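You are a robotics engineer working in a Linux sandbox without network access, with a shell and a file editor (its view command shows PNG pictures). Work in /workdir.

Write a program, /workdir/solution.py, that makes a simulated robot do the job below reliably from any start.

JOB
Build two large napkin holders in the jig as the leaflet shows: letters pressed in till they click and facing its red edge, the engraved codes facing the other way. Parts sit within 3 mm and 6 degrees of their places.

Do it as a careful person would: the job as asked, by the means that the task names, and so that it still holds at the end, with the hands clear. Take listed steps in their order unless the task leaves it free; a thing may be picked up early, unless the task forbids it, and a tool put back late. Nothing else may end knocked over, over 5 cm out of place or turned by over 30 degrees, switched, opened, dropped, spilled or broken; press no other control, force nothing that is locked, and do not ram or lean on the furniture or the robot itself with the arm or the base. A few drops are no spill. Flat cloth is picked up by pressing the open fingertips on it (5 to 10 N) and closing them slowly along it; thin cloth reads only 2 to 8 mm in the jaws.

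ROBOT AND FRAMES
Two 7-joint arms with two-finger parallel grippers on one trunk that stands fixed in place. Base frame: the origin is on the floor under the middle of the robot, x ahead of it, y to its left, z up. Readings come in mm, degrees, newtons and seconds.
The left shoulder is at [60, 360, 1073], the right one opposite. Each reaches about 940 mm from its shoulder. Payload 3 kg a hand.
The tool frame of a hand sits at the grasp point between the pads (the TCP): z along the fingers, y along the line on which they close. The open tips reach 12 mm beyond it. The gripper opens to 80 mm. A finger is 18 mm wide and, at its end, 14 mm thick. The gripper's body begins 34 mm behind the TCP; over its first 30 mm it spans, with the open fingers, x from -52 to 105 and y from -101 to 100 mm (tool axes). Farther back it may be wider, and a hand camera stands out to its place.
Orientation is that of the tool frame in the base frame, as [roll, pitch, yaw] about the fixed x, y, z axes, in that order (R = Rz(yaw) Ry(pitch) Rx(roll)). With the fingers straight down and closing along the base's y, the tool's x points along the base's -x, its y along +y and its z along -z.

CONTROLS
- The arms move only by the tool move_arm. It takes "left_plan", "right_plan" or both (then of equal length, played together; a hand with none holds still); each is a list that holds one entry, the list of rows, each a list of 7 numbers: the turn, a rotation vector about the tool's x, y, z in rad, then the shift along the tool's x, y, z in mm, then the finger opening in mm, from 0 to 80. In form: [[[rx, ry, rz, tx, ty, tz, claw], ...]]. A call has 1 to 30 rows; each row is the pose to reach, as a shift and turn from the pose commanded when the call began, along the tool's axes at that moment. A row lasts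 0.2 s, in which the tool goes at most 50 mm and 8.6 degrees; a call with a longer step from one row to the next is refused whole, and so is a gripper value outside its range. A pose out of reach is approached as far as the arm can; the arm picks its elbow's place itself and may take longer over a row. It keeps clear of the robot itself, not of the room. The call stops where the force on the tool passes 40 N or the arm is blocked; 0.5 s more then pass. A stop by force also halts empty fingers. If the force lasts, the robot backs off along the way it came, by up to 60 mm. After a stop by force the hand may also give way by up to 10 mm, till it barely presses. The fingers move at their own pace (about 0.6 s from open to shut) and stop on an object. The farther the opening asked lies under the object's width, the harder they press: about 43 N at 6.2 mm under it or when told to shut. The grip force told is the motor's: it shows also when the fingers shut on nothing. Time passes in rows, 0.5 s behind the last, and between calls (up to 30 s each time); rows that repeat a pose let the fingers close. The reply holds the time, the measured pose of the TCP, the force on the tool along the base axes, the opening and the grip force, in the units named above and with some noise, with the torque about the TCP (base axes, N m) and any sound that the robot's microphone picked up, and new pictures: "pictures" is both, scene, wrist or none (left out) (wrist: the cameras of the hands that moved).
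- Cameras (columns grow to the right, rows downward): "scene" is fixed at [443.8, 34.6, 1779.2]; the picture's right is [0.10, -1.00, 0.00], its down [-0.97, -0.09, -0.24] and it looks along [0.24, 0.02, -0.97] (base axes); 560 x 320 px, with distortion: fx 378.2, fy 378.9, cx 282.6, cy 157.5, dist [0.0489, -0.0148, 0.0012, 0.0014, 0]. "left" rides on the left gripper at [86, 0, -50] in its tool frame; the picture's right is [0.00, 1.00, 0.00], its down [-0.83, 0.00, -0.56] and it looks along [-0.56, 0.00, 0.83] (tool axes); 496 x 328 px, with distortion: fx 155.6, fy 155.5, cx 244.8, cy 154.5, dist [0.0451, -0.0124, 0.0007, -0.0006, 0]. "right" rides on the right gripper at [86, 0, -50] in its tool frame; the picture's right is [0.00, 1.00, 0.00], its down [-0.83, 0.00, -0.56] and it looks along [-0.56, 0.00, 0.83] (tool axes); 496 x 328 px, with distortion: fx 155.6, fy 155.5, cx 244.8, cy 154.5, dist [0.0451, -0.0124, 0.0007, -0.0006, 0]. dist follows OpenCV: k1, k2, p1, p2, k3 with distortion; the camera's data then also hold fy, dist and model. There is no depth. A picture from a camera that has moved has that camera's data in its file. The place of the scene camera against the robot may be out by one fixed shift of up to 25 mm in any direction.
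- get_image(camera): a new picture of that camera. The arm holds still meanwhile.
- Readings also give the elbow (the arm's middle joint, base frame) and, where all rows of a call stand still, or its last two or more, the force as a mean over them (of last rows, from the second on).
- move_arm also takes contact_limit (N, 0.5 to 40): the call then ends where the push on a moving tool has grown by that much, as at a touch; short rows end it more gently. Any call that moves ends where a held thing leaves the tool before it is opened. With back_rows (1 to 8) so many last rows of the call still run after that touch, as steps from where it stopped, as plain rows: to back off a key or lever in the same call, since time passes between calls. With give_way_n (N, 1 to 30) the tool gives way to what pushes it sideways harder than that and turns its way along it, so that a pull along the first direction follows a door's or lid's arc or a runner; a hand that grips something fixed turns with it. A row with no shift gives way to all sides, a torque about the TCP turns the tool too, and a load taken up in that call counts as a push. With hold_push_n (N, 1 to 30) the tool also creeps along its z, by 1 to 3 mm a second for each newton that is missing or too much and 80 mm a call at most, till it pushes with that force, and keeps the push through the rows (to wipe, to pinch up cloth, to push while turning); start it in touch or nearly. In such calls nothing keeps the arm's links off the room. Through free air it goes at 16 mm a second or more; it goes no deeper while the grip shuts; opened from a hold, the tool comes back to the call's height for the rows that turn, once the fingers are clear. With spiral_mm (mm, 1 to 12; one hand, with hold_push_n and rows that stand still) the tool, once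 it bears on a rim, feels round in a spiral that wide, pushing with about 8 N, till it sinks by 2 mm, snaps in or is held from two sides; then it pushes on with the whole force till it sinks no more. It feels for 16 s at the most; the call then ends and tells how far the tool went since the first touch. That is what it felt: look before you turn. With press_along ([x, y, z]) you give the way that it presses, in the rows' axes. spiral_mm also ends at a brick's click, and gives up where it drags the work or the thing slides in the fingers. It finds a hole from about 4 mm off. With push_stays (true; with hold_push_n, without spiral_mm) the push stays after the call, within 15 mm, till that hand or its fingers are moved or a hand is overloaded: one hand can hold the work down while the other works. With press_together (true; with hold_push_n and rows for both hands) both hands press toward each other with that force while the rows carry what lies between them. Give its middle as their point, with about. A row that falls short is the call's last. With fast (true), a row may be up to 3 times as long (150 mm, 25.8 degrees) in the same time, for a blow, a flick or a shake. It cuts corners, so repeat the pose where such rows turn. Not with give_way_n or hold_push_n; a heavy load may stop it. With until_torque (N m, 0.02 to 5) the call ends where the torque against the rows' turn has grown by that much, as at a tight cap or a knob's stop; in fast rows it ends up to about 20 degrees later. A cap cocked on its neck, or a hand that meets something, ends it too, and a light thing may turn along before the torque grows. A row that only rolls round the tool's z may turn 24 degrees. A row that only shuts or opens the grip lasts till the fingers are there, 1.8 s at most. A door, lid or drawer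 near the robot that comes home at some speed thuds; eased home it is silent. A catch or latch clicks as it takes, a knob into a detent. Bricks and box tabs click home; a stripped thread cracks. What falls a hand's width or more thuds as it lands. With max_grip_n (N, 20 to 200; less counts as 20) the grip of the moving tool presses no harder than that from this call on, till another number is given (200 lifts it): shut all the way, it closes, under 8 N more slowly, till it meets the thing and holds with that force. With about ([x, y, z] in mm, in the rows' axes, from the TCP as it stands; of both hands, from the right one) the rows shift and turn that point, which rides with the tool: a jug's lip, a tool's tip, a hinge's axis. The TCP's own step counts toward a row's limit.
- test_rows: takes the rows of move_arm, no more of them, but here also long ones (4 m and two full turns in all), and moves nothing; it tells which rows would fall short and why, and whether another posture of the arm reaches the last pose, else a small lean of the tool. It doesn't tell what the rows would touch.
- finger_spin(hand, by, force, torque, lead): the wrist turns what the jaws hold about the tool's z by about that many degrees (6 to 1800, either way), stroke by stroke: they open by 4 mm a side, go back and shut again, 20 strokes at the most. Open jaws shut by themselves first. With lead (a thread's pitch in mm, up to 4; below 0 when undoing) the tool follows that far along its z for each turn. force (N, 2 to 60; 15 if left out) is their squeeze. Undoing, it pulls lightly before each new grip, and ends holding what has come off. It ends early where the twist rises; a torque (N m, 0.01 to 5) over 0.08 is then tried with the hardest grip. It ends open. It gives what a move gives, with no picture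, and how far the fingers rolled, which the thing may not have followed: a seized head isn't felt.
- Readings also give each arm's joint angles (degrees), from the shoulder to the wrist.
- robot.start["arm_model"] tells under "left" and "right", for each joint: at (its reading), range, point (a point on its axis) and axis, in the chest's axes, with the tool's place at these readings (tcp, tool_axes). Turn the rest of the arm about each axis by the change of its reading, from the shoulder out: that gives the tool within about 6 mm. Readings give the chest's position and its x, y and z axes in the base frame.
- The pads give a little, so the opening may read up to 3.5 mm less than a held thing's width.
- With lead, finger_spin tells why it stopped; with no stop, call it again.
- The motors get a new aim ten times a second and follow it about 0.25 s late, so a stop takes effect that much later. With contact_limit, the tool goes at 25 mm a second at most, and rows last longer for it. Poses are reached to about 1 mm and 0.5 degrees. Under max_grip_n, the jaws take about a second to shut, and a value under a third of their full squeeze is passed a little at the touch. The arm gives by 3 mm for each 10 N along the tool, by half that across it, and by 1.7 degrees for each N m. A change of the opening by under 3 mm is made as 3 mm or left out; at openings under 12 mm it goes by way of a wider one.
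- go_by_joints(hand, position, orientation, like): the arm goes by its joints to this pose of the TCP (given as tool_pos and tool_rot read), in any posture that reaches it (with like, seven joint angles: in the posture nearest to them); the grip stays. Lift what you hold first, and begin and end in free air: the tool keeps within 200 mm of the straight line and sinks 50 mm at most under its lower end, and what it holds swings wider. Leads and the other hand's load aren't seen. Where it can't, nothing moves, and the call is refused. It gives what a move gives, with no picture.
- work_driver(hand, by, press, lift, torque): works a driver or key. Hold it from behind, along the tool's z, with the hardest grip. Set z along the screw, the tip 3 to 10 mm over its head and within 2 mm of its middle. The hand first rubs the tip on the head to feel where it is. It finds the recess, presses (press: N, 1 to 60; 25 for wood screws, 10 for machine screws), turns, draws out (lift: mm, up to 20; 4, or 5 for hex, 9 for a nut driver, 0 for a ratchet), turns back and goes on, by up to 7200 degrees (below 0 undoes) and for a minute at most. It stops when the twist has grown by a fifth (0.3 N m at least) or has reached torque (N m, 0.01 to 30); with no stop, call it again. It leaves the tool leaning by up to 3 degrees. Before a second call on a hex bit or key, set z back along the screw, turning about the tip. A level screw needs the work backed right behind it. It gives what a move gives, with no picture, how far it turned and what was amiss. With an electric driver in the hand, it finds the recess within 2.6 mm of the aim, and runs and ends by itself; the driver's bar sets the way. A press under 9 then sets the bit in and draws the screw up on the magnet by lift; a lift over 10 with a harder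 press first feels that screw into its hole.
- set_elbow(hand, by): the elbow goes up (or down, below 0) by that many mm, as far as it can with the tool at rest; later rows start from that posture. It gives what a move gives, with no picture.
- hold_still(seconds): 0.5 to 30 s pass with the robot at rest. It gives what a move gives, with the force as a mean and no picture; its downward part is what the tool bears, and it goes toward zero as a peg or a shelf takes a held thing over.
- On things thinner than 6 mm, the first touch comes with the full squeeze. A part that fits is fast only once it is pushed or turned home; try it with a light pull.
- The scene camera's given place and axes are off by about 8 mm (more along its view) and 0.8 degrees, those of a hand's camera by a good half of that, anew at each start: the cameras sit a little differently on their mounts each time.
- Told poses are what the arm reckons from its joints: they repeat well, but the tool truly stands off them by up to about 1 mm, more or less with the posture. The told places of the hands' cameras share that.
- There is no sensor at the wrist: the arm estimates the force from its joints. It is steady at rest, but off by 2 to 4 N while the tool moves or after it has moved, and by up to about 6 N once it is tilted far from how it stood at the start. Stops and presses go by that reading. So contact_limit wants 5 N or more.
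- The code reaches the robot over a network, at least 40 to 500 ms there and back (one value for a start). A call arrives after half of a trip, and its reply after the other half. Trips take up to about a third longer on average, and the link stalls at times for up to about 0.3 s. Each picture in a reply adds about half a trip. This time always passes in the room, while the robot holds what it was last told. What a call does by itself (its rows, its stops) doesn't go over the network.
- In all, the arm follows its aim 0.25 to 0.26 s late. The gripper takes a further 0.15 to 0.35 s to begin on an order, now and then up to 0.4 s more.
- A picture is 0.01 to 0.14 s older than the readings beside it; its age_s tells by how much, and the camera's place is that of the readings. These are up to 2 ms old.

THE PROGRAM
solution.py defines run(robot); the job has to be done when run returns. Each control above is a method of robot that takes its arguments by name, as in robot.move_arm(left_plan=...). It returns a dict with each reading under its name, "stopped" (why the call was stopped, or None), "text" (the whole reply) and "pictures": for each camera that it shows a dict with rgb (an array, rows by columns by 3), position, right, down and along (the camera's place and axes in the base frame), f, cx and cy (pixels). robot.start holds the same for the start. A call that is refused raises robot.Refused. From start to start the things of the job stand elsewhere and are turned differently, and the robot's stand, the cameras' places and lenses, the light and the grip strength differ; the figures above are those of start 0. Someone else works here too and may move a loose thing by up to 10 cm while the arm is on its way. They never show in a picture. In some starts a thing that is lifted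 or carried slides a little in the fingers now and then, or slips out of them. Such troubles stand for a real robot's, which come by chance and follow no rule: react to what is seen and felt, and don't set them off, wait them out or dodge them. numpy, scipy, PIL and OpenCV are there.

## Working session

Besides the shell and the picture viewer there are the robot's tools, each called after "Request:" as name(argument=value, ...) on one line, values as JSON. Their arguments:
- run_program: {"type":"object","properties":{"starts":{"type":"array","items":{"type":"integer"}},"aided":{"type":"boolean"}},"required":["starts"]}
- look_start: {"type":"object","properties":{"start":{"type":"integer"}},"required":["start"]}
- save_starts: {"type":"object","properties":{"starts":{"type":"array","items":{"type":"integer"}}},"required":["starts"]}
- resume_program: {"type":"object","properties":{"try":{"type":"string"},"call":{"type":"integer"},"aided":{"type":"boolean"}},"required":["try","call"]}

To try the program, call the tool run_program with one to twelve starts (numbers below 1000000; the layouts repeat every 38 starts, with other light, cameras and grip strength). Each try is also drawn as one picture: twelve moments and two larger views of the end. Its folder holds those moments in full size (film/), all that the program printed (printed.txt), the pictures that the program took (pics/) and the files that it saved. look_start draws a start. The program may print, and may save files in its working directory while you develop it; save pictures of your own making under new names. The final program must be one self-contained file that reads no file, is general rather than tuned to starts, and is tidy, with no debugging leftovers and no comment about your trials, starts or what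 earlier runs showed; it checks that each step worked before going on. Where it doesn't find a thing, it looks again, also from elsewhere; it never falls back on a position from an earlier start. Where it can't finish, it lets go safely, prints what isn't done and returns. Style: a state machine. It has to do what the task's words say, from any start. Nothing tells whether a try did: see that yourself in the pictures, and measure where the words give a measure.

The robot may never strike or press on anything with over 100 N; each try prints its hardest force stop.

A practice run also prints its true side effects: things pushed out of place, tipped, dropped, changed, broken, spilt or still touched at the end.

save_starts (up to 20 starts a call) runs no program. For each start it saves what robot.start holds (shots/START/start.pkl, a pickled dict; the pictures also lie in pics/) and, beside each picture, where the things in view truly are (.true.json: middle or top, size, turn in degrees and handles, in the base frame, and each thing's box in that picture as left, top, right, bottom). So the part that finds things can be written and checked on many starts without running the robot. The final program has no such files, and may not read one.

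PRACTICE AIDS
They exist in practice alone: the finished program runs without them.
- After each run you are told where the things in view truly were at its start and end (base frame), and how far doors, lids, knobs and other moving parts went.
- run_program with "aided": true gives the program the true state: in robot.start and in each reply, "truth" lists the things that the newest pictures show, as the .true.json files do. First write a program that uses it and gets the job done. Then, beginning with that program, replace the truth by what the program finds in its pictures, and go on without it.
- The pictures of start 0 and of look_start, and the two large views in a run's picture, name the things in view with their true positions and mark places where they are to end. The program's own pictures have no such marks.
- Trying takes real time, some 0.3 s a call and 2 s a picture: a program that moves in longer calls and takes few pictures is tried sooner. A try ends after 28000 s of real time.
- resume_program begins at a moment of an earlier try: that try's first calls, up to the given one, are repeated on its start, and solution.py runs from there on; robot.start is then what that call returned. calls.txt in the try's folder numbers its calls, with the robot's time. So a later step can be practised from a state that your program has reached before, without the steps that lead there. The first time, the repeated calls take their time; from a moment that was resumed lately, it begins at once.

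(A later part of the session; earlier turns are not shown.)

```bash
cd /workdir; cat src/7_rescue.py
```

```text
# ---------------------------------------------------------------- room for the hands

FURNITURE = (                   # on either side: outward, v, width, depth, top
    (95, 0, 190, 104, 0),               # the jig
    (105, -152, 155, 130, -2),          # the tray
    (315, -200.5, 105, 40, 5.5),        # the foot's stand
    (315, -110.5, 130, 45, 18),         # the rack
    (315, 22.5, 95, 85, 46),            # the block
    (100, 240, 200, 200, 250),          # the leaflet
    (650, 0, 380, 600, 100))            # other people's things


def lattice(x, y, z, step):
    """Points on the faces of a box."""
    points = np.array(list(product(*(np.linspace(a, b, int((b - a) / step) + 2) for a, b in (x, y, z)))))
    return points[((points == points[0]) | (points == points[-1])).any(1)]


@lru_cache
def fingers(narrow, wide):
    """Points on the fingers, wherever they stand between two openings."""
    one = np.vstack([lattice((-9, 9), (narrow / 2, wide / 2 + 14), (-12, 12), 2.5),
                     lattice((-11, 11), (narrow / 2 + 7, wide / 2 + 23), (-22, -14), 4),
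                     lattice((-12, 12), (narrow / 2 + 10, wide / 2 + 31), (-34, -24), 4)])
    return np.vstack([one, one * (1, -1, 1)])


HAND = np.vstack([lattice(*sides, 9) for sides in (
    ((-22, 22), (-101, 101), (-50, -34)), ((-31, 31), (-101, 101), (-107, -55)), ((-52, -29), (-17, 17), (-81, -44)),
    ((80, 100), (-12, 12), (-83, -49)), ((30, 111), (-12, 12), (-78, -62)), ((-38, 38), (-38, 38), (-260, -110)))])
WRIST = lattice((-48, 48), (-48, 48), (-48, 48), 9)


def strain(arm, tool):
    """A cost of the pose for the arm, infinite where it is beyond it."""
    if arm.stretch(tool) > LONGEST_STRETCH - 3:
        return np.inf
    *swing, yaw = arm.attitude(tool)
    swing, bend = np.linalg.norm(swing), arm.bend(tool)
    if swing > 66 or bend < -16 or not -30 < yaw < 215:
        return np.inf
    return (swing / 20) ** 2 + max(-yaw, yaw - 170, 0) / 15 + max(8 - bend, 0) / 3


class Relief:
    """The heights of the furniture and of the parts that lie or stand still, on a grid of 1 mm."""
    CORNER, SIZE = np.array((0, -900)), (1300, 1800)

    def __init__(self, kits, parts):
        self.heights = np.zeros(self.SIZE, np.float32)
        self.add(kits[0].place(0, TABLE_EDGE + 400, TABLE), box(0, 0, 1800, 800))
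        for kit in kits:
            for outward, v, width, depth, top in FURNITURE:
                self.add(kit.place(outward, v, top), box(0, 0, width, depth))
            for fence in FENCES.outlines:
                self.add(raised(kit.pocket, FENCE_HEIGHT), fence)
            for character in kit.characters:
                u, v, _ = np.subtract(*character.glyph.pins)
                self.add(character.rails @ shift(0, 0, -THICKNESS) @ turn('z', np.degrees(np.arctan2(v, u))), box(0, 0, np.hypot(u, v), 15))
        for part in parts:
            self.add(part.pose, part.shape.outlines[0], part.shape.thickness)
        self.widened = cv2.dilate(self.heights, np.ones((9, 9)))

    def add(self, pose, outline, thickness=0.0):
        faces = [apply(pose, [(u, v, w) for u, v in outline]) for w in (0, -thickness)]
        cells = [np.round(face[:, :2] - self.CORNER).astype(np.int32)[:, ::-1] for face in faces]
        normal, top = pose[:3, 2], np.vstack(faces)[:, 2].max()
        steep = abs(normal[2]) < 0.4
        mask = np.zeros(self.SIZE, np.uint8)
        for polygon in [cv2.convexHull(np.vstack(cells))] if steep else cells:
            cv2.fillPoly(mask, [polygon], 1)
        x, y = np.nonzero(mask)
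        if not steep:
            origin = faces[int(normal[2] < 0)][0]
            top = np.minimum(top, origin[2] - (np.c_[x, y] + self.CORNER - origin[:2]) @ normal[:2] / normal[2])
        self.heights[x, y] = np.maximum(self.heights[x, y], top)

    def over(self, points, wide=False):
        """How high the points are over the relief, or over all that is near them."""
        cells = np.clip(np.round(points[..., :2] - self.CORNER).astype(int), 0, np.subtract(self.SIZE, 1))
        return points[..., 2] - (self.widened if wide else self.heights)[cells[..., 0], cells[..., 1]]

    def under(self, points):
        """The points of the relief that lie under these."""
        return points - self.over(points)[..., None] * UP

    def room(self, arm, pose, more=HAND[:0]):
        """How far the hand's body, the wrist and more points of the tool's frame are over the relief."""
        to_shoulder = (arm.shoulder - pose[:3, 3]) @ pose[:3, :3]
        wrist = WRIST + (*88 * unit(to_shoulder[:2]), -207)
        return self.over(apply(pose, np.vstack([HAND, wrist, more])), True).min()

    def go(self, arm, target):
        """Takes the arm up, across and down to the target, no higher than its hand and its load need."""
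        more = fingers(round(arm.opening), round(arm.opening))
        if arm.load:
            more = np.vstack([more, apply(arm.held, arm.load.body)])
        path = [arm.aim] + arm.sweep(target)
        path = [pose for a, b in zip(path, path[1:]) for pose in line(a, b, 8, 4)]
        arm.travel(target, max(pose[2, 3] + 14 - self.room(arm, pose, more) for pose in path))

    def viewpoints(self, arm, point, distance, count, normal):
        """Poses from which the arm's camera sees the point: along the normal, and then from different sides."""
        options = []
        for farther, yaw, tilt, aside in product((1, 1.35, 1.8), (0, 60, 120, 180), range(-25, 46, 10), (-40, -20, 0, 20, 40)):
            pose = arm.facing(shift(*point) @ AHEAD, distance * farther, yaw, tilt, 0, aside)
            ray, effort = apply(pose, arm.camera[:3, 3]) - point, strain(arm, pose)
            if (np.isfinite(effort) and self.over(point + 4 * UP + np.linspace(0.1, 1, 60)[:, None] * ray).min() > 0
                    and self.room(arm, pose, fingers(80, 80)) > 15):
                slant = min(angle_between(ray, normal), angle_between(ray, -normal))
                options.append((pose, ray, yaw, slant + 50 * farther + 3 * effort + abs(aside) / 10))
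        chosen = []

        def cost(option):
            _, ray, yaw, own = option
            crowding = sum(max(40 - angle_between(ray, other[1]), 0) for other in chosen)
            return own + 2.5 * crowding + 0.08 * abs(yaw - (chosen[-1][2] if chosen else 0))

        while options and len(chosen) < count:
            chosen.append(min(options, key=cost))
        return [option[0] for option in chosen]


# ---------------------------------------------------------------- finding a part that has gone astray

RANDOM = np.random.default_rng(0)


def covering(shape, views, maps, point, reach, floor):
    """Poses near the point and above the floor at which the shape covers the most evidence in the views."""
    scale = 5 / np.sqrt(shape.half.prod())
    face = shape.template(scale, 0)[0]
    inside = (np.argwhere(face > 0.6) - np.array(face.shape) // 2)[:, ::-1] * (1, -1) / scale
    rim = (shape.points + np.cross(UP, shape.tangents) * 0.6 / scale)[::len(shape.points) // 20, :2]
    n = len(inside)

    def score(turns, middles):
        axes = turns.as_matrix()
        points = np.einsum('nij,kj->nki', axes[..., :2], np.vstack([inside, rim])) + middles[:, None]
        total = 0.1 * np.minimum(points[:, :n, 2].min(1) - floor, 0)
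        for view, image in zip(views, maps):
            facing = (axes[..., 2] * unit(view.pose[:3, 3] - middles)).sum(1)
            evidence = view.sample(image, points + (axes[..., 2] * np.sign(facing)[:, None] * shape.thickness / 2)[:, None])
            total += np.abs(facing) * (evidence[:, :n].mean(1) - 0.3 * np.maximum(evidence[:, n:], 0).mean(1))
        return total

    turns, middles = Rotation.random(20000, random_state=RANDOM), point + RANDOM.uniform(-1, 1, (20000, 3)) * (reach, reach, 0.6 * reach)
    scores = score(turns, middles)
    for count, size in zip(np.geomspace(1500, 80, 70).astype(int), np.geomspace(1, 0.08, 70)):
        best = np.argsort(-scores)[:count]
        turns, middles, scores = turns[best], middles[best], scores[best]
        new = Rotation.from_rotvec(RANDOM.normal(0, 0.25 * size, (count, 3))) * turns, middles + RANDOM.normal(0, 0.7 * size / scale, (count, 3))
        gains = score(*new)
        better = (gains > scores)[:, None]
        turns = Rotation.from_quat(np.where(better, new[0].as_quat(), turns.as_quat()))
        middles, scores = np.where(better, new[1], middles), np.maximum(gains, scores)
    poses = []
    for k in np.argsort(-scores):
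        pose = from_vector(np.r_[turns[k].as_rotvec(degrees=True), middles[k]]) @ shift(0, 0, shape.thickness / 2)
        if scores[k] > 0.05 and all(gap(pose, other)[1] > 20 or gap(pose, other)[0] > shape.half.min() for other in poses):
            poses.append(pose)
    return poses[:4]


class Search:
    """Finds the pose of a part, whichever way it lies."""

    def __init__(self, part, kits, others):
        self.part, self.kits, self.others = part, kits, others
        self.relief = Relief(kits, others)
        self.size = part.shape.half.max()

    def run(self):
        for point in self.leads():
            if self.examine(point):
                return
        raise Failed('it was not found')

    def look_at(self, point, distance, count, normal=UP):
        kit = min(self.kits, key=lambda kit: np.linalg.norm(point - kit.arm.shoulder))
        kit.helper.park()
        views = []
        for pose in self.relief.viewpoints(kit.arm, point, distance, count, normal):
            with suppress(Failed):
                if kit.arm.reaches(pose):
                    self.relief.go(kit.arm, pose)
                    kit.arm.grip(80)
                    views.append(kit.arm.look().balanced())
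        return views

    def evidence(self, view):
        """For each pixel 1 for the colour of the parts, -1 for others, and 0 where a known part may explain it."""
        known = np.zeros_like(view.free)
        for part in self.others:
            for w in (0, -part.shape.thickness):
                outline = view.project(apply(part.pose, [(u, v, w) for u, v in part.shape.outlines[0]]))
                if (outline[:, 0] > -900).any():
                    cv2.fillPoly(known, [np.round(outline[outline[:, 0] > -900]).astype(np.int32)], 1)
        red, yellow, light = view.hues()
        wood = np.clip(np.min([(yellow - 0.1) / 0.2, (yellow - 1.55 * red) / 0.12, light / 0.12 - 1, (red + 0.05) / 0.06], 0), 0, 1)
        return np.minimum(2 * wood - 1, 1 - cv2.dilate(known, np.ones((7, 7)))) * view.free

    def leads(self):
        """Points at which the part may lie: where it was left, then what shows near there, then on the whole table."""
        last = self.part.pose[:3, 3]
        if self.relief.over(last) < 20:
            yield last
        u, v = np.meshgrid(np.arange(-430, 431, 3), np.arange(TABLE_EDGE + 6, 130, 3))
        ground = self.relief.under(apply(self.kits[0].jig, np.dstack([u, v, 0 * u]))) + 6 * UP
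        worth = np.exp(-np.linalg.norm((ground - last)[..., :2], axis=2) / 250)
        near = apply(inv(self.kits[0].jig), last)
        spots = [self.kits[0].jig @ shift(near[0] + u, np.clip(near[1], -200, -80), 0) for u in (-50, 50)]
        everywhere = [kit.place(outward, v, 0) for kit in self.kits for outward, v in ((100, -160), (100, 10), (280, -40), (280, -190))]
        found = np.zeros(worth.shape, np.float32)
        for places in (spots, everywhere):
            for view in [view for place in places for view in self.look_at(place[:3, 3], 210, 2)]:
                found += view.sample(np.maximum(self.evidence(view), 0), ground)
            for _ in range(4):
                merit = np.sqrt(cv2.GaussianBlur(found, (0, 0), self.size / 6)) * worth
                peak = np.unravel_index(merit.argmax(), merit.shape)
                note('lead', apply(inv(self.kits[0].jig), ground[peak]), merit[peak])
                worth *= np.linalg.norm((ground - ground[peak])[..., :2], axis=2) > self.size + 12
                yield ground[peak]

    def examine(self, point):
        """Looks closely at a point, and again from where the part's face shows. True if the part is there."""
        part, views = self.part, []
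        normal = part.pose[:3, 2] if np.allclose(point, part.pose[:3, 3]) else UP
        for _ in range(2):
            views += self.look_at(point, 85 + 1.4 * self.size, 3, normal)
            fit = self.identify(views, point)
            if not fit:
                return False
            note('examine', part.name, desc(inv(part.home) @ fit.pose), fit.share, len(fit.marks))
            if fit.share > 0.8 and len(fit.marks) > 1:
                break
            point, normal = fit.pose[:3, 3], fit.pose[:3, 2]
        found = fit.share > (0.45 if (np.array(gap(fit.pose, part.pose)) < (6, 15)).all() else 0.58)
        if found:
            part.pose = fit.pose
        return found

    def identify(self, views, point):
        """The best fit of the part near the point, either way round, if there is any."""
        part, shape = self.part, self.part.shape

        def fitted(pose):
            return Fit(shape, [view for view in views if abs(view.facing(shape, pose)) > 0.3] or views, pose, (8, 8, 8, 3, 3, 3))

        def merit(fit):
            return fit.share + 0.01 * fit.holes + part.signs(fit.pose, views) - gap(fit.pose, part.home)[1] / 1e4

        floor = self.kits[0].jig[2, 3] + TABLE
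        poses = covering(shape, views, [self.evidence(view) for view in views], point, 10 + self.size / 2, floor)
        poses += [part.pose] * np.allclose(point, part.pose[:3, 3])
        if not poses:
            return None
        pose = max(map(fitted, poses), key=lambda fit: fit.share).pose
        return max((fitted(pose @ side @ turn('z', angle)) for side in (np.eye(4), shape.flip) for angle in (0, 180)), key=merit)


# ---------------------------------------------------------------- taking it back

BENCHES = (                     # free places on either side: outward, v and a cost of gripping there
    (222, -224, 0), (105, -242, 2), (0, -222, 3), (222, -170, 7), (315, 15, 9), (105, -152, 16), (95, -10, 18))
LAYING_ANGLES = np.array(list(product(range(0, 181, 45), range(-56, 65, 4), (0, -20, 20))))


@dataclass
class Grasp:
    """The tool's pose, the part's pose in its frame and the width between the fingers."""
    cost: float
    arm: Arm
    tool: np.ndarray
    held: np.ndarray
    width: float

    @property
    def fingers(self):
        return fingers(round(self.width + 2), round(self.width + 11))


@dataclass
class Move:
    """A grasp and the pose to which it takes the part. At an `entry` the part stays in the hand."""
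    cost: float
    grasp: Grasp
    target: np.ndarray
    entry: bool = False

    @property
    def tool(self):
        return self.target @ inv(self.grasp.held)


class Restock:
    """Takes a part to its home or its seat, or else to a bench on which it then lies better."""

    def __init__(self, part, kits, others):
        self.part, self.arms, self.relief = part, (part.arm, part.helper), Relief(kits, others)
        self.benches = [(self.relief.under(kit.place(outward, v, 0)[:3, 3]), cost) for kit in kits for outward, v, cost in BENCHES]

    def run(self):
        """Makes the best move that the joints allow."""
        park(self.arms)
        move = self.choose(self.grasps())
        if not move:
            return self.nudge()
        grasp = move.grasp
        note('move', grasp.arm.side, grasp.width, grasp.cost, move.cost, grasp.arm.attitude(grasp.tool)[[0, 1, 3]].round(), grasp.arm.attitude(move.tool)[[0, 1, 3]].round(), desc(inv(self.part.kit.jig) @ move.target).round(), move.entry)
        self.pick_up(grasp)
        if move.entry:
            self.measure_hold(grasp.arm)
            self.relief.go(grasp.arm, raised(move.tool, 25))
        else:
            self.lay_down(grasp.arm, move.target)

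    def put_aside(self, arm):
        """Lays down the part that the arm holds: as well as can be, or else straight under the hand."""
        if arm.turned_up:
            arm.swing(raised(placed(AHEAD, arm.aim[:3, 3]), 60), up=False)
        self.make_way(arm)
        move, pose = self.choose([Grasp(0, arm, arm.aim, arm.held, arm.opening)]), arm.aim @ arm.held
        self.lay_down(arm, move.target if move else raised(pose, -self.relief.over(apply(pose, self.part.body)).min()))

    # ------------------------------------------------------------ planning

    def grasps(self, way=(0, 0, 0)):
        """The ways to grip the part from above, if it were shifted that way. The more has gone wrong, the more chance has a say."""
        part, found = self.part, []
        for arm, (site, width, cost) in product(self.arms, part.sites()):
            pose = shift(*way) @ part.pose @ site
            centre, axis = pose[:3, 3], pose[:3, 0]
            slope = np.clip(np.degrees(np.arcsin(axis[2])), -10, 10)
            gripped = placed(from_vector(np.r_[-slope * unit(np.cross(axis, UP)), 0, 0, 0]) @ pose, centre)
            for y, tilt in product((gripped[:3, 0], -gripped[:3, 0]), range(-56, 57, 8)):
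                frame, down = shift(*centre), unit(y * y[2] - UP)
                frame[:3, :3] = np.c_[np.cross(y, down), y, down]
                frame = frame @ turn('y', tilt)
                effort = cost + abs(slope) / 4 + strain(arm, frame @ shift(0, 0, -12)) + RANDOM.normal(0, max(part.failures + part.moves / 2 - 3, 0))
                for aside in (0, -3, 3, -6, 6) if np.isfinite(effort) else ():
                    grasp = Grasp(effort + abs(aside) / 3, arm, frame @ shift(aside, 0, -9), gripped @ inv(site), width)
                    found += [grasp] * self.fits(grasp, gripped)
        return found

    def fits(self, grasp, site):
        """Raises the grasp out of what the part lies on, and rates it. True if the pads then hold the part."""
        grasp.tool = raised(grasp.tool, max(-0.4 - self.relief.over(apply(grasp.tool, grasp.fingers)).min(), 0))
        grasp.held = inv(grasp.tool) @ grasp.held
        x, _, z = apply(inv(grasp.tool) @ site, list(product((0,), (-2.2, 0, 2.2), np.linspace(-2.2, 2.2, 5)))).T
        covered = ((np.abs(x) < 9) & (z < 11.6)).mean()
        x, y, z = apply(grasp.held, self.part.body).T
        under_fingers = (np.abs(x) < 10) & (z < 13) & (np.abs(np.abs(y) - grasp.width / 2 - 12) < 9)
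        if covered < 0.35 or (under_fingers | (np.abs(x) < 30) & (z < -30)).any():
            return False
        room = self.relief.room(grasp.arm, grasp.tool)
        tight = self.relief.over(apply(grasp.tool, fingers(round(grasp.width + 11), round(grasp.width + 15)))).min() < -2
        grasp.cost += 22 * (1 - covered) ** 1.5 + max(15 - room, 0) / 3 + 4 * tight
        return bool(room > 3 and np.isfinite(strain(grasp.arm, grasp.tool)))

    def placing(self, grasp, target, cost, entry=False):
        """The move to the target, if there is room for it, as a list."""
        move = Move(grasp.cost + cost, grasp, target, entry)
        move.cost += strain(grasp.arm, move.tool)
        if not np.isfinite(move.cost):
            return []
        drop = max(-self.relief.over(apply(move.tool, grasp.fingers)).min(), 0)
        move.target = raised(target, drop)
        room = self.relief.room(grasp.arm, move.tool)
        move.cost += 3 * drop + max(15 - room, 0) / 3
        return [move] if drop < 2.5 and room > 3 else []

    def benching(self, grasp, orientation, cost):
        """The moves that let the part go in that orientation, where it is free to fall flat on a bench."""
        part, moves = self.part, []
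        flat = aligned(orientation, 2, UP if orientation[2, 2] > -0.5 else -UP)
        pivot = part.body[apply(orientation, part.body)[:, 2].argmin()]
        for bench, awkward in self.benches:
            lying = placed(flat, bench)
            heights = self.relief.under(apply(lying, part.body))[:, 2] - bench[2]
            if heights.max() < part.shape.half.max() / 8 and heights.min() > -100:
                target = shift(*apply(lying, pivot) - apply(orientation, pivot)) @ orientation
                target = raised(target, -self.relief.over(apply(target, part.body)).min())
                distance, degrees = gap(part.pose, target)
                moves += self.placing(grasp, target, cost + awkward + distance / 60 + 25 * (distance < 40 and degrees < 30))
        return moves

    def choose(self, grasps):
        """The cheapest move with one of these grasps that the joints allow, or None."""
        part, moves, tried = self.part, [], Counter()
        hands = {arm: np.array([AHEAD @ arm.hand(*angles) for angles in LAYING_ANGLES]) for arm in self.arms}
        for grasp in grasps:
            moves += self.placing(grasp, part.home, 2 * (grasp.arm is part.helper))
            for target, cost in part.entries() if grasp.arm is part.arm and not part.arm.load else ():
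                moves += self.placing(grasp, target, cost, True)
        left = np.reshape([part.remaining(hands[grasp.arm] @ grasp.held) for grasp in grasps], (-1, len(LAYING_ANGLES)))
        least = left + np.reshape([grasp.cost for grasp in grasps], (-1, 1)) + (LAYING_ANGLES[:, 1:] ** 2).sum(1) / 20 ** 2
        for g, k in zip(*np.unravel_index(np.argsort(least, None), least.shape)):
            if np.isinf(least[g, k]) or len(moves) > 40 and sum(move.cost < least[g, k] + 4 for move in moves) > 40:
                break
            grasp = grasps[g]
            tried[grasp.arm, k] += 1
            if tried[grasp.arm, k] < 6:
                moves += self.benching(grasp, hands[grasp.arm][k] @ grasp.held, left[g, k])
        moves.sort(key=lambda move: move.cost)
        moves = moves[:10] + moves[10::len(moves) // 20 + 1]
        return next((move for move in moves if move.grasp.arm.reaches(raised(move.grasp.tool, 50), move.grasp.tool, move.tool)), None)

    # ------------------------------------------------------------ doing

    def make_way(self, arm):
        (self.part.helper if arm is self.part.arm else self.part.arm).stand_off()

    def drags(self):
        """The ways to drag the part: a cost, the arm, the place of the fingertips, their tilt and the way."""
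        part, found = self.part, []
        body = apply(part.pose, part.body)
        top = np.r_[body[body[:, 2] >= np.percentile(body[:, 2], 70), :2].mean(0), body[:, 2].max()]

        def effort(arm, place, tilt):
            pose = place @ arm.pinch(0, 0, 0, tilt)
            cost = strain(arm, pose)
            room = np.isfinite(cost) and self.relief.room(arm, pose) > 1 and self.relief.over(apply(pose, fingers(0, 2))).min() > -0.5
            return cost if room else np.inf

        holds = [(arm, shift(*top) @ AHEAD @ turn('z', arm.sign * yaw), tilt)
                 for arm, yaw, tilt in product(self.arms, range(-20, 211, 10), range(-40, 49, 4))]
        holds = sorted((hold for hold in holds if np.isfinite(effort(*hold))), key=lambda hold: effort(*hold))
        for distance, angle in product((12, 25, 45), range(0, 360, 30)) if holds else ():
            way = apply(turn('z', angle + RANDOM.uniform(-15, 15) * (part.moves > 2)), (distance, 0, 0))
            clearances = [self.relief.over(body + k * way).min() for k in np.linspace(0, 1, 10)]
            if min(clearances) > min(clearances[0], 0) - 2.5 and clearances[-1] < 20:
                hold = next((hold for hold in holds if all(np.isfinite(effort(hold[0], shift(*k * way) @ hold[1], hold[2])) for k in (0.5, 1))), None)
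                if hold:
                    left = min([grasp.cost for grasp in self.grasps(way - max(clearances[-1], 0) * UP)] + [70 - distance / 3])
                    found.append((left + effort(*hold) + distance / 10, *hold, way))
        return sorted(found, key=lambda drag: drag[0])

    def nudge(self):
        """Drags the part with the shut fingertips to where there is room to grip it."""
        for _, arm, place, tilt, way in self.drags()[:10]:
            tips = arm.pinch(0, 0, 0, tilt)
            if arm.reaches(raised(place, 50) @ tips, place @ tips, shift(*way) @ place @ tips):
                note('nudge', arm.side, arm.attitude(place @ tips)[[0, 1, 3]].round(), way.round(), _)
                self.make_way(arm)
                arm.grip(0)
                self.relief.go(arm, raised(place, 12) @ tips)
                pressed = raised(arm.touch(place, 0, tilt), -1.5) @ tips
                arm.lean(pressed)
                arm.lean(shift(*way) @ pressed, 3)
                self.part.pose = shift(*way) @ self.part.pose
                return arm.move(raised(arm.aim, 30))
        raise Failed('there is no room to grip it')

    def pick_up(self, grasp):
        arm, above = grasp.arm, raised(grasp.tool, 3)
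        self.make_way(arm)
        arm.grip(min(grasp.width + 11, 80))
        self.relief.go(arm, raised(above, 20))
        if not arm.play(line(arm.aim, above, 4), contact_limit=15):
            raise Failed('there was no room for the fingers')
        arm.settle(above, 0.5)
        arm.lean(raised(arm.aim, -3.6))
        arm.seize(self.part, grasp.tool @ grasp.held, grasp.width, 0.25 * grasp.width)
        arm.move(raised(arm.aim, 16), step=4)

    def measure_hold(self, arm):
        fit = Fit(self.part.shape, [arm.look()], arm.pose @ arm.held, (3, 4, 8, 3, 3, 0.6), 6)
        note('in hand', to_vector(inv(arm.pose @ arm.held) @ fit.pose), fit.share)
        if fit.share > 0.7:
            arm.held = inv(arm.pose) @ fit.pose

    def lay_down(self, arm, target):
        self.relief.go(arm, raised(target, 14) @ inv(arm.held))
        self.measure_hold(arm)
        above = raised(target, 9) @ inv(arm.held)
        arm.settle(above, 0.4)
        arm.lean(raised(arm.aim, -9), 1)
        note('laid', (arm.pose - above)[2, 3] + 9, arm.force)
        arm.release(arm.opening + 12, Status.ASTRAY)
        arm.move(raised(arm.aim, 35), step=8)
```

```bash
cd /workdir; cat src/2_vision.py; cat dev/dbg.py dev/inj.py dev/ed.py dev/mk.sh
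```

```text
# ---------------------------------------------------------------- vision

BARS = [cv2.line(np.zeros((17, 17), np.uint8), (8 - a, 8 - b), (8 + a, 8 + b), 1) for a, b in (
    (8, 0), (8, 3), (6, 6), (3, 8), (0, 8), (-3, 8), (-6, 6), (-8, 3))]


def camera_pose(picture):
    pose = shift(*picture['position'])
    pose[:3, :3] = Rotation.from_matrix(np.array([picture['right'], picture['down'], picture['along']], float).T).as_matrix()
    return pose


class View:
    """A picture from a hand, with its camera's told pose, which `mount` corrects in the camera's own axes.
    `white` is the colour that the table has for this camera."""

    def __init__(self, picture, told, mount, white, tool, opening):
        self.told, self.mount, self.white, self.tool = told, mount, white, tool
        self.focal = np.array([picture['f'], picture.get('fy', picture['f'])])
        self.centre = np.array([picture['cx'], picture['cy']])
        self.dist = picture.get('dist', np.zeros(5))
        self.rgb = np.asarray(picture['rgb'], np.float32) / 255
        red, green, blue = np.moveaxis(self.rgb, 2, 0)
        self.light = (red + green) / 2
        self.wood = np.minimum(red, green) - 0.8 * blue
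        self.tint = 0.3 * (np.minimum(red, green) - blue) / (green + 0.06)
        self.red = red - np.maximum(green, blue)
        self.free = np.zeros(red.shape, np.uint8)
        self.free[2:-2, 2:-2] = 1
        self._mask_hand(opening)

    def _mask_hand(self, opening):
        def block(*sections):
            points = [(a * x, side * (opening / 2 + y), z) for x, ys, z in sections for y in ys for a in (-1, 1)]
            cv2.fillPoly(self.free, [cv2.convexHull(np.round(self.project(apply(self.tool, points))).astype(np.int32))], 0)

        for side in (-1, 1):
            block((9.5, (0, 14.5), 12), (9.5, (0, 14.5), -9))
            block((9.5, (7, 14.5), -9), (12, (12, 31), -36))
        self.free[int(self.project(apply(self.tool, (34, 0, -34)))[1]):] = 0

    @property
    def pose(self):
        return self.told @ self.mount

    def project(self, points, pose=None):
        """Pixels of points in the base frame; those out of sight land far outside the picture."""
        pose = self.pose if pose is None else pose
        q = (points - pose[:3, 3]) @ pose[:3, :3]
        depth = np.maximum(q[..., 2], 1.0)
        x, y = q[..., 0] / depth, q[..., 1] / depth
        k1, k2, p1, p2 = self.dist[:4]
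        r = np.minimum(x * x + y * y, 4.0)
        radial = 1 + k1 * r + k2 * r * r
        pixels = np.stack([x * radial + 2 * p1 * x * y + p2 * (r + 2 * x * x),
                           y * radial + p1 * (r + 2 * y * y) + 2 * p2 * x * y], -1) * self.focal + self.centre
        return np.where(((q[..., 2] > 1) & (r < 4))[..., None], pixels, -1e3)

    def sees(self, pixels):
        return map_coordinates(self.free, [pixels[..., 1], pixels[..., 0]], order=0) > 0

    def sample(self, image, points):
        """An image's values at rows of points in the base frame."""
        return cv2.remap(image, self.project(points).astype(np.float32), None, cv2.INTER_LINEAR)

    def hues(self):
        """For each pixel how far it is from the table's white toward red and toward yellow, and how bright it is."""
        red, green, blue = np.moveaxis(cv2.GaussianBlur(self.rgb, (0, 0), 0.6) / self.white + 0.01, 2, 0)
        return np.log(red / green), np.log(green / blue), green

    def balanced(self):
        """The view, with a measure of wood that leaves the bright table dark."""
        red, green, blue = np.moveaxis(self.rgb / self.white * self.white.mean(), 2, 0)
        self.wood = np.maximum(np.minimum(red, green) - 0.9 * blue, 0.03)
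        return self

    def flatten(self, channel, plane, half, scale):
        """A channel as it lies on a plane, v upward, and where it is seen."""
        n = np.round(np.array(half) * scale).astype(int)
        u, v = np.meshgrid(np.arange(-n[0], n[0] + 1) / scale, np.arange(n[1], -n[1] - 1, -1) / scale)
        points = apply(plane, np.dstack([u, v, 0 * u]))
        return self.sample(channel, points), self.sample(self.free, points) > 0

    def search(self, shape, plane, reach, angles=(0,), scale=1.0):
        """Matches of a shape on a plane, within reach of its origin: (score, pose), best first."""
        image, seen = self.flatten(getattr(self, shape.channel), plane, [reach + np.hypot(*shape.half) + shape.margin + 2] * 2, scale)
        seen = seen.astype(np.float32)
        image = image * seen
        middle = np.array(image.shape) // 2
        n = int(reach * scale)
        window = np.s_[middle[0] - n:middle[0] + n + 1, middle[1] - n:middle[1] + n + 1]
        scores = []
        for angle in angles:
            face, mask = shape.template(scale, angle)
            face = cv2.GaussianBlur(face, (0, 0), 0.7) * mask
            count, t, tt, i, ii, it = (cv2.filter2D(a, -1, b)[window].astype(float) for a, b in (
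                (seen, mask), (seen, face), (seen, face * face), (image, mask), (image * image, mask), (image, face)))
            count = np.maximum(count, 1)
            spread = np.maximum(tt - t * t / count, 0.02 * count) * (np.maximum(ii - i * i / count, 0) + 0.01 ** 2 * count)
            scores.append((it - t * i / count) / np.sqrt(spread) * np.minimum(1, count / mask.sum() / 0.8))
        best, which = np.max(scores, 0), np.argmax(scores, 0)
        matches = []
        for _ in range(4):
            row, column = np.unravel_index(best.argmax(), best.shape)
            matches.append((best[row, column], plane @ shift((column - n) / scale, (n - row) / scale) @ turn('z', angles[which[row, column]])))
            cv2.circle(best, (int(column), int(row)), int(shape.half.min() * scale), -1.0, -1)
        return matches

    def facing(self, shape, pose):
        """How squarely the camera sees the shape's face, or below zero its back."""
        return unit(apply(inv(pose), self.pose[:3, 3]) + (0, 0, shape.thickness / 2))[2]

    def edges(self, shape, pose, reach, chosen):
        """Where the outline's points are seen: (points, pixels, normals, weights) and how many were sought."""
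        behind = self.facing(shape, pose) < 0
        points = shape.points[chosen] - (0, 0, shape.thickness * behind)
        pixels = self.project(apply(pose, points))
        along = self.project(apply(pose, points + 0.5 * shape.tangents[chosen])) - pixels
        along /= np.linalg.norm(along, axis=1, keepdims=True) + 1e-9
        normals = np.c_[along[:, 1], -along[:, 0]] * (-1 if behind else 1)
        offsets = np.arange(-reach - 1.5, reach + 1.51, 0.25)
        rays = pixels[:, None] + offsets[None, :, None] * normals[:, None]
        visible = self.sees(pixels) & self.sees(pixels - 2 * normals) & self.sees(pixels + normals)
        if shape.bright_walls:
            visible &= np.cross(shape.tangents[chosen], apply(inv(pose), self.pose[:3, 3]) - points)[:, 2] < 5
        image = getattr(self, shape.channel)
        profile = np.mean([map_coordinates(image, np.moveaxis((rays + d * along[:, None])[..., ::-1], 2, 0), order=1, mode='nearest')
                           for d in (-0.7, 0, 0.7)], 0)
        fall = -4 * gaussian_filter1d(profile, 2.2, axis=1, order=1, mode='nearest')
        peak = 6 + (fall * np.exp(-0.5 * (offsets / (1.2 * reach)) ** 2))[:, 6:-6].argmax(1)
        rows = np.arange(len(points))
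        for _ in range(2):
            peak += np.sign(fall[rows, peak + 1] - fall[rows, peak - 1]).astype(int) * (
                np.maximum(fall[rows, peak + 1], fall[rows, peak - 1]) > fall[rows, peak])
        a, b, c = (fall[rows, peak + k] for k in (-1, 0, 1))
        offset = offsets[peak] + 0.125 * (c - a) / np.maximum(2 * b - a - c, 1e-6)
        strong = np.percentile(b[visible], 75) if visible.any() else 1.0
        found = visible & (b >= np.maximum(a, c)) & (b > max(0.012, 0.25 * strong))
        seen = pixels + offset[:, None] * normals
        return (points[found], seen[found], normals[found], np.minimum(b[found] / strong, 1)), visible.sum()

    def spots(self, points, pose, reach):
        """Where dark holes are seen, in the form of `edges`, as two marks each."""
        found, seen = [], []
        for point, pixel in zip(points, self.project(apply(pose, points))):
            radius = 1.6 * self.focal[0] / np.linalg.norm(apply(pose, point) - self.pose[:3, 3])
            n = int(reach + radius + 5)
            if not self.sees(pixel + np.array(box(0, 0, 2 * radius + 5, 2 * radius + 5))).all():
                continue
            corner = np.round(pixel) - n
            patch = cv2.getRectSubPix(self.light, (2 * n + 1, 2 * n + 1), tuple(np.round(pixel)))
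            dark = 1 - patch / np.maximum(cv2.morphologyEx(cv2.GaussianBlur(patch, (0, 0), 0.7), cv2.MORPH_CLOSE, np.ones((int(radius + 3) * 2 + 1,) * 2)), 0.02)
            grid = np.dstack(np.meshgrid(np.arange(2 * n + 1), np.arange(2 * n + 1)))
            smooth = cv2.GaussianBlur(dark, (0, 0), 0.5 * radius)
            at = grid.reshape(-1, 2)[(smooth * (np.linalg.norm(grid - n, axis=2) <= reach + 1)).argmax()]
            depth = dark[at[1], at[0]]
            if depth < 0.2:
                continue
            for _ in range(3):
                weight = np.clip(dark - 0.4 * depth, 0, None) * (np.linalg.norm(grid - at, axis=2) < radius + 2)
                at = (weight[..., None] * grid).sum((0, 1)) / weight.sum()
            found += [point] * 2
            seen += [corner + at] * 2
        return (np.reshape(found, (-1, 3)), np.reshape(seen, (-1, 2)), np.tile(np.eye(2), (len(found) // 2, 1)), np.full(len(found), 6.0))

    def match_holes(self, holes, guess, reach, spread):
        """The pose near the guess at which a pattern of holes falls on dark dots."""
        scale, half = 2.0, np.abs(holes[:, :2]).max(0) + reach + 8
        image, seen = self.flatten(self.light, guess, half, scale)
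        around = cv2.morphologyEx(cv2.GaussianBlur(image, (0, 0), 1.0), cv2.MORPH_CLOSE, np.ones((17, 17)))
        dark = cv2.GaussianBlur(1 - image / np.maximum(around, 0.02), (0, 0), 1.6)
        dark -= np.max([cv2.morphologyEx(dark, cv2.MORPH_OPEN, bar) for bar in BARS], 0)
        dark *= cv2.erode(seen.astype(np.uint8), np.ones((9, 9)))
        rows, columns = np.nonzero((dark == cv2.dilate(dark, np.ones((9, 9)))) & (dark > 0.08))
        if len(rows) < 3:
            return guess
        dots = np.c_[columns - image.shape[1] // 2, image.shape[0] // 2 - rows, 0 * rows] / scale
        worth = np.minimum(dark[rows, columns] / 0.25, 1)

        def merit(pose):
            return (worth * np.exp(-(cdist(apply(pose, holes), dots) / 3) ** 2)).max(1).sum()

        turned = [turn('z', angle) for angle in np.arange(-12, 13, 3)]
        tries = [shift(*(dot - hole)) @ pose for pose in turned for hole in apply(pose, holes) for dot in dots
                 if np.linalg.norm(dot - hole) <= reach]
        if not tries:
            return guess
        distances = cdist(apply(max(tries, key=merit), holes), dots)
        paired = distances.min(1) < 5
        pixels = self.project(apply(guess, dots[distances.argmin(1)[paired]]))
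        x = np.zeros(6)
        for tolerance in (50.0, 2.0):
            x = solve(lambda x: (pixels - self.project(apply(guess @ from_vector(x), holes[paired]))).ravel(), np.ones(pixels.size), x, spread, tolerance)
        return guess @ from_vector(x)

    def misses(self, marks, pose, camera=None):
        points, pixels, normals, _ = marks
        return ((pixels - self.project(apply(pose, points), camera)) * normals).sum(1)


def solve(misses, weights, start, spread, scale):
    """Robust least squares. `spread` is how far each unknown may be expected to lie from zero."""
    x, spread = np.array(start, float), np.asarray(spread, float)
    for _ in range(4):
        r = misses(x)
        slopes = np.array([(misses(x + step) - r) * 100 for step in np.eye(len(x)) / 100]).T
        w = weights / (1 + (r / scale) ** 2) ** 2 / 0.3 ** 2
        x -= np.linalg.solve(slopes.T @ (w[:, None] * slopes) + np.diag(spread ** -2), slopes.T @ (w * r) + x / spread ** 2)
    return x


FLAT = (0.02, 0.02, 10, 10, 10, 0.02)           # spreads: turns about and shifts along u, v, w
LYING = (0.15, 0.15, 10, 10, 10, 0.5)
FREE = (3, 3, 10, 10, 10, 4)


class Fit:
    """The pose of a shape from its edges and holes in views, and the share of them that agree."""

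    def __init__(self, shape, views, guess, spread=LYING, reach=4.0, where=None, holes=None):
        chosen = np.ones(len(shape.points), bool) if where is None else where(shape.points, shape.tangents)
        holes = shape.holes if holes is None else np.reshape(holes, (-1, 3))
        x = np.zeros(7)
        for r in [r for r in (10.0, 6.0, 4.0, 2.5) if r <= reach] + [1.5, 1.5]:
            pose = guess @ from_vector(x)
            edges, sought = zip(*(view.edges(shape, pose, r, chosen) for view in views))
            spots = [view.spots(holes[:len(holes) * (r <= 4)] - (0, 0, shape.thickness * (view.facing(shape, pose) < 0)), pose, r) for view in views]
            self.marks = [tuple(np.concatenate(pair) for pair in zip(e, s)) for e, s in zip(edges, spots)]
            is_edge = np.concatenate([np.r_[np.ones(len(e[0])), np.zeros(len(s[0]))] for e, s in zip(edges, spots)])

            def misses(x):
                pose = guess @ from_vector(x)
                return np.concatenate([view.misses(m, pose) for view, m in zip(views, self.marks)]) - x[6] * is_edge

            x = solve(misses, np.concatenate([m[3] for m in self.marks]), x, (*spread, 0.15), 0.5 * r)
        self.pose, self.bloom = guess @ from_vector(x), x[6]
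        good = np.abs(misses(x)) < 0.7
        self.share = (good * is_edge).sum() / max(sum(sought), 0.3 * chosen.sum() * len(views), 1)
        self.holes = int((good * (1 - is_edge)).sum()) // 2
        self.scatter = np.median(np.abs(misses(x))) if len(good) else np.inf


def calibrate(sightings, height=None):
    """The mount that makes views agree, the things' poses and the scatter in pixels that is left.

    `sightings` holds (shape, view, fit) of things that lie flat and still, at that height if it is
    known. Each view may also be a little off by itself, as the arm's told poses are.
    """
    poses = {shape: at_height(levelled(fit.pose), height or fit.pose[2, 3]) for shape, _, fit in sightings}
    views = list(dict.fromkeys(view for _, view, _ in sightings))

    def misses(x):
        mount, *errors = [from_vector(vector) for vector in x[1:].reshape(-1, 6)]
        things = {shape: pose @ error for (shape, pose), error in zip(poses.items(), errors)}
        cameras = {view: view.told @ error @ mount for view, error in zip(views, errors[len(poses):])}
        return np.concatenate([view.misses(fit.marks[0], things[shape], cameras[view]) for shape, view, fit in sightings]) - x[0]

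    spread = (0.5,) + (0.4, 0.4, 0.4, 4, 4, 4) + (0.1, 0.1, 10, 10, 10, 0.1 if height else 10) * len(poses) + (0.07, 0.07, 0.07, 0.35, 0.35, 0.35) * len(views)
    x = np.zeros(len(spread))
    for scale in (20.0, 0.7):
        x = solve(misses, 0.2 * np.concatenate([fit.marks[0][3] for *_, fit in sightings]), x, spread, scale)
    mount, *errors = [from_vector(vector) for vector in x[1:].reshape(-1, 6)]
    return mount, {shape: pose @ error for (shape, pose), error in zip(poses.items(), errors)}, np.median(np.abs(misses(x)))


# ---- debug
import pickle, base64, io, time
np.set_printoptions(precision=2,suppress=True,linewidth=200)
_print=print
def print(*a):
    if not str(a[0]).endswith('XX') and ('):' not in str(a[0]) or globals().get('LOUD')): _print(str(a[0])[:160],*a[1:])
def desc(p): return np.r_[p[:3,3],Rotation.from_matrix(p[:3,:3]).as_euler('xyz',degrees=True)]
def extra(text):
    return ' | '.join(l for l in text.split('\n') if l.strip() and not any(l.startswith(k) for k in ('stops so far','time_s','left_','right_','chest','left joints','right joints')))
LOG=[]; CHECK={}; CALLS=[0]; OUT=[]; HOOK={}
def note(*a): OUT.append(f'[{CALLS[0]},{len(LOG)-1}] '+' '.join('%.2f'%x if isinstance(x,float) else str(x) for x in a))
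class Counting:
    def __init__(s,r): s.r=r; s.start=r.start; s.Refused=r.Refused; s.t=r.start['time_s']; s.dt=0
    def __getattr__(s,n):
        def call(**k):
            reply=getattr(s.r,n)(**k); CALLS[0]+=1; s.last=reply
            if 'time_s' in reply and n!='get_image': s.dt=reply['time_s']-s.t; s.t=reply['time_s']; s.gf={h:reply[h+'_gripper_force'] for h in ('left','right')}
            t=extra(reply.get('text',''))
            if n not in('get_image','test_rows') and t and 'changed by as much' not in t and t!='heard: snap': note('  !',n,t[:200])
            return reply
        return call
_look=Arm.look
def look(self):
    v=_look(self); reply=self.robot.last
    LOG.append(dict(side=self.side,cam=dict(reply['pictures'][self.side]),pose=self.pose,w=self.opening,mount=self.mount,white=self.white,told=v.told,truth=reply.get('truth'),call=CALLS[0],q=self.joints))
    v.idx=len(LOG)-1; v.truth=reply.get('truth') or []
    return v
Arm.look=look
def truths(a,names=('digit','letter')):
    if not globals().get('TRUTHS'): return []
    return [(t['name'][-5:],t['centre'],t['yaw'],t['tilt']) for t in a.look().truth if any(n in t['name'] for n in names) and t['centre'][2]>765]
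_move=Arm.move
def move(self,*t,**k):
    try: return _move(self,*t,**k)
    except Failed:
        note('MOVE FAILED target',desc(t[-1]),'at',desc(self.pose),'q',self.joints); raise
Arm.move=move
def freeze(job):
    """The job's state as plain data, with references to its objects, shapes and enums by name."""
    objs=[job,*job.arms,*job.kits,*job.parts]; G={id(v):k for k,v in globals().items() if isinstance(v,Shape)}
    def enc(v):
        for i,o in enumerate(objs):
            if v is o: return ('@obj',i)
        if id(v) in G: return ('@glob',G[id(v)])
        if isinstance(v,Enum): return ('@enum',v.name)
        if isinstance(v,Glyph): return ('@glyph',GLYPHS.index(v))
        if isinstance(v,(list,tuple)): return [enc(x) for x in v]
        return v
    return [(type(o).__name__,{k:enc(v) for k,v in vars(o).items() if k not in('robot','rescue','pictures')}) for o in objs]
def thaw(data,robot):
    objs=[object.__new__(globals()[n]) for n,_ in data]
    def dec(v):
        if isinstance(v,list): return [dec(x) for x in v]
        if isinstance(v,tuple): return {'@obj':lambda i:objs[i],'@glob':lambda k:globals()[k],'@enum':lambda k:Status.__members__.get(k) or State[k],'@glyph':lambda i:GLYPHS[i]}[v[0]](v[1])
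        return v
    for o,(n,d) in zip(objs,data):
        vars(o).update({k:dec(v) for k,v in d.items()})
        if n in('Job','Arm'): o.robot=robot
    for o in objs:
        if isinstance(o,Part) and not hasattr(o,'body'):
            o.moves=0; o.body=np.vstack([o.shape.points,o.shape.points-(0,0,o.shape.thickness)]+([o.glyph.pins-(0,0,PIN_LENGTH)] if isinstance(o,Character) else []))
            if isinstance(o,Plate): o.block=o.kit.other.place(315,22.5,51.3)
            if isinstance(o,DrilledPlate): o.home=o.block
    return objs[0]
class Stop(Exception): pass
def checkpoint(job,state):
    name=state.name+(':'+job.part.name.replace(' ','_') if job.part and state.name not in('CHOOSE','INSPECT','FINISH') else '')
    if state.name!='CHOOSE':
        while name in CHECK: name+='+'
        CHECK[name]=(CALLS[0],state.name,freeze(job))
        note('==',name,'%.0f'%job.robot.t)
        if name==globals().get('TO'): raise Stop
        if 'check' in HOOK: HOOK['check'](job,state)
def main(robot):
    if 'STATE' in globals():
        CALLS[0],state,data=pickle.loads(base64.b64decode(STATE)); job=thaw(data,robot)
        job.run(State[state])
    else: Job(robot).run()
def run(robot):
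    try: main(Counting(robot))
    except Stop: print('stopped')
    finally:
        pickle.dump(LOG,open('log.pkl','wb')); pickle.dump(CHECK,open('check.pkl','wb')); open('notes.txt','w').write('\n'.join(OUT)+'\n')
LOUD=False
INJ=dict(n=0,rng=None)
_seize=Arm.seize; _read=Arm.read
def seize(self,part,*a,**k):
    _seize(self,part,*a,**k)
    if INJ['rng'] is None: INJ['rng']=np.random.default_rng(int(abs(self.pose[:3,3]).sum()*1000)+globals().get('SEED',0))
    r=INJ['rng']; p,n=PROB[0 if isinstance(part,Character) else 1 if isinstance(part,Foot) else 2]
    self.drop=int(r.integers(1,n+1)) if INJ['n']<MOSTINJ and not part.failures and not part.moves and r.random()<p else 0
def read(self,reply,aim=None):
    before=getattr(self,'pose',None)
    _read(self,reply,aim)
    if self.load and getattr(self,'drop',0) and gap(before,self.pose)[0]+gap(before,self.pose)[1]>8:
        self.drop-=1
        if not self.drop:
            INJ['n']+=1; note('INJECT',self.load.name,apply(inv(self.load.kit.jig),(self.pose@self.held)[:3,3]).round())
            claw=self.claw; self.claw=min(self.opening+9,80); self.robot.move_arm(**self.plan([self.aim]*6)); self.claw=claw
            _read(self,self.robot.move_arm(**self.plan([self.aim]*6)),self.aim)
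Arm.seize=seize; Arm.read=read
PROB=((0.15,7),(0.12,6),(0.08,12)); MOSTINJ=2
TUCKLOOK=True
def cap(job,state):
    if job.robot.t>globals().get('CAP',3400): raise Stop
HOOK['check']=cap
def sub(f,a,b):
    f='/workdir/src/'+[x for x in __import__('os').listdir('/workdir/src') if x.startswith(str(f))][0] if isinstance(f,int) else f
    s=open(f).read(); assert s.count(a)==1,(f,a[:60],s.count(a)); open(f,'w').write(s.replace(a,b))
def between(f,a,z,b):
    """replace from a up to (not including) z"""
    f='/workdir/src/'+[x for x in __import__('os').listdir('/workdir/src') if x.startswith(str(f))][0]
    s=open(f).read(); assert s.count(a)==1,(f,a[:60],s.count(a)); i=s.index(a); j=s.index(z,i+len(a)) if z else len(s); open(f,'w').write(s[:i]+b+s[j:])
#!/bin/bash
# mk.sh [files] : solution.py from src + debug + files
cd /workdir; cat src/[1-9]_*.py dev/dbg.py "$@" > solution.py; python3 -m py_compile solution.py && echo ok
```

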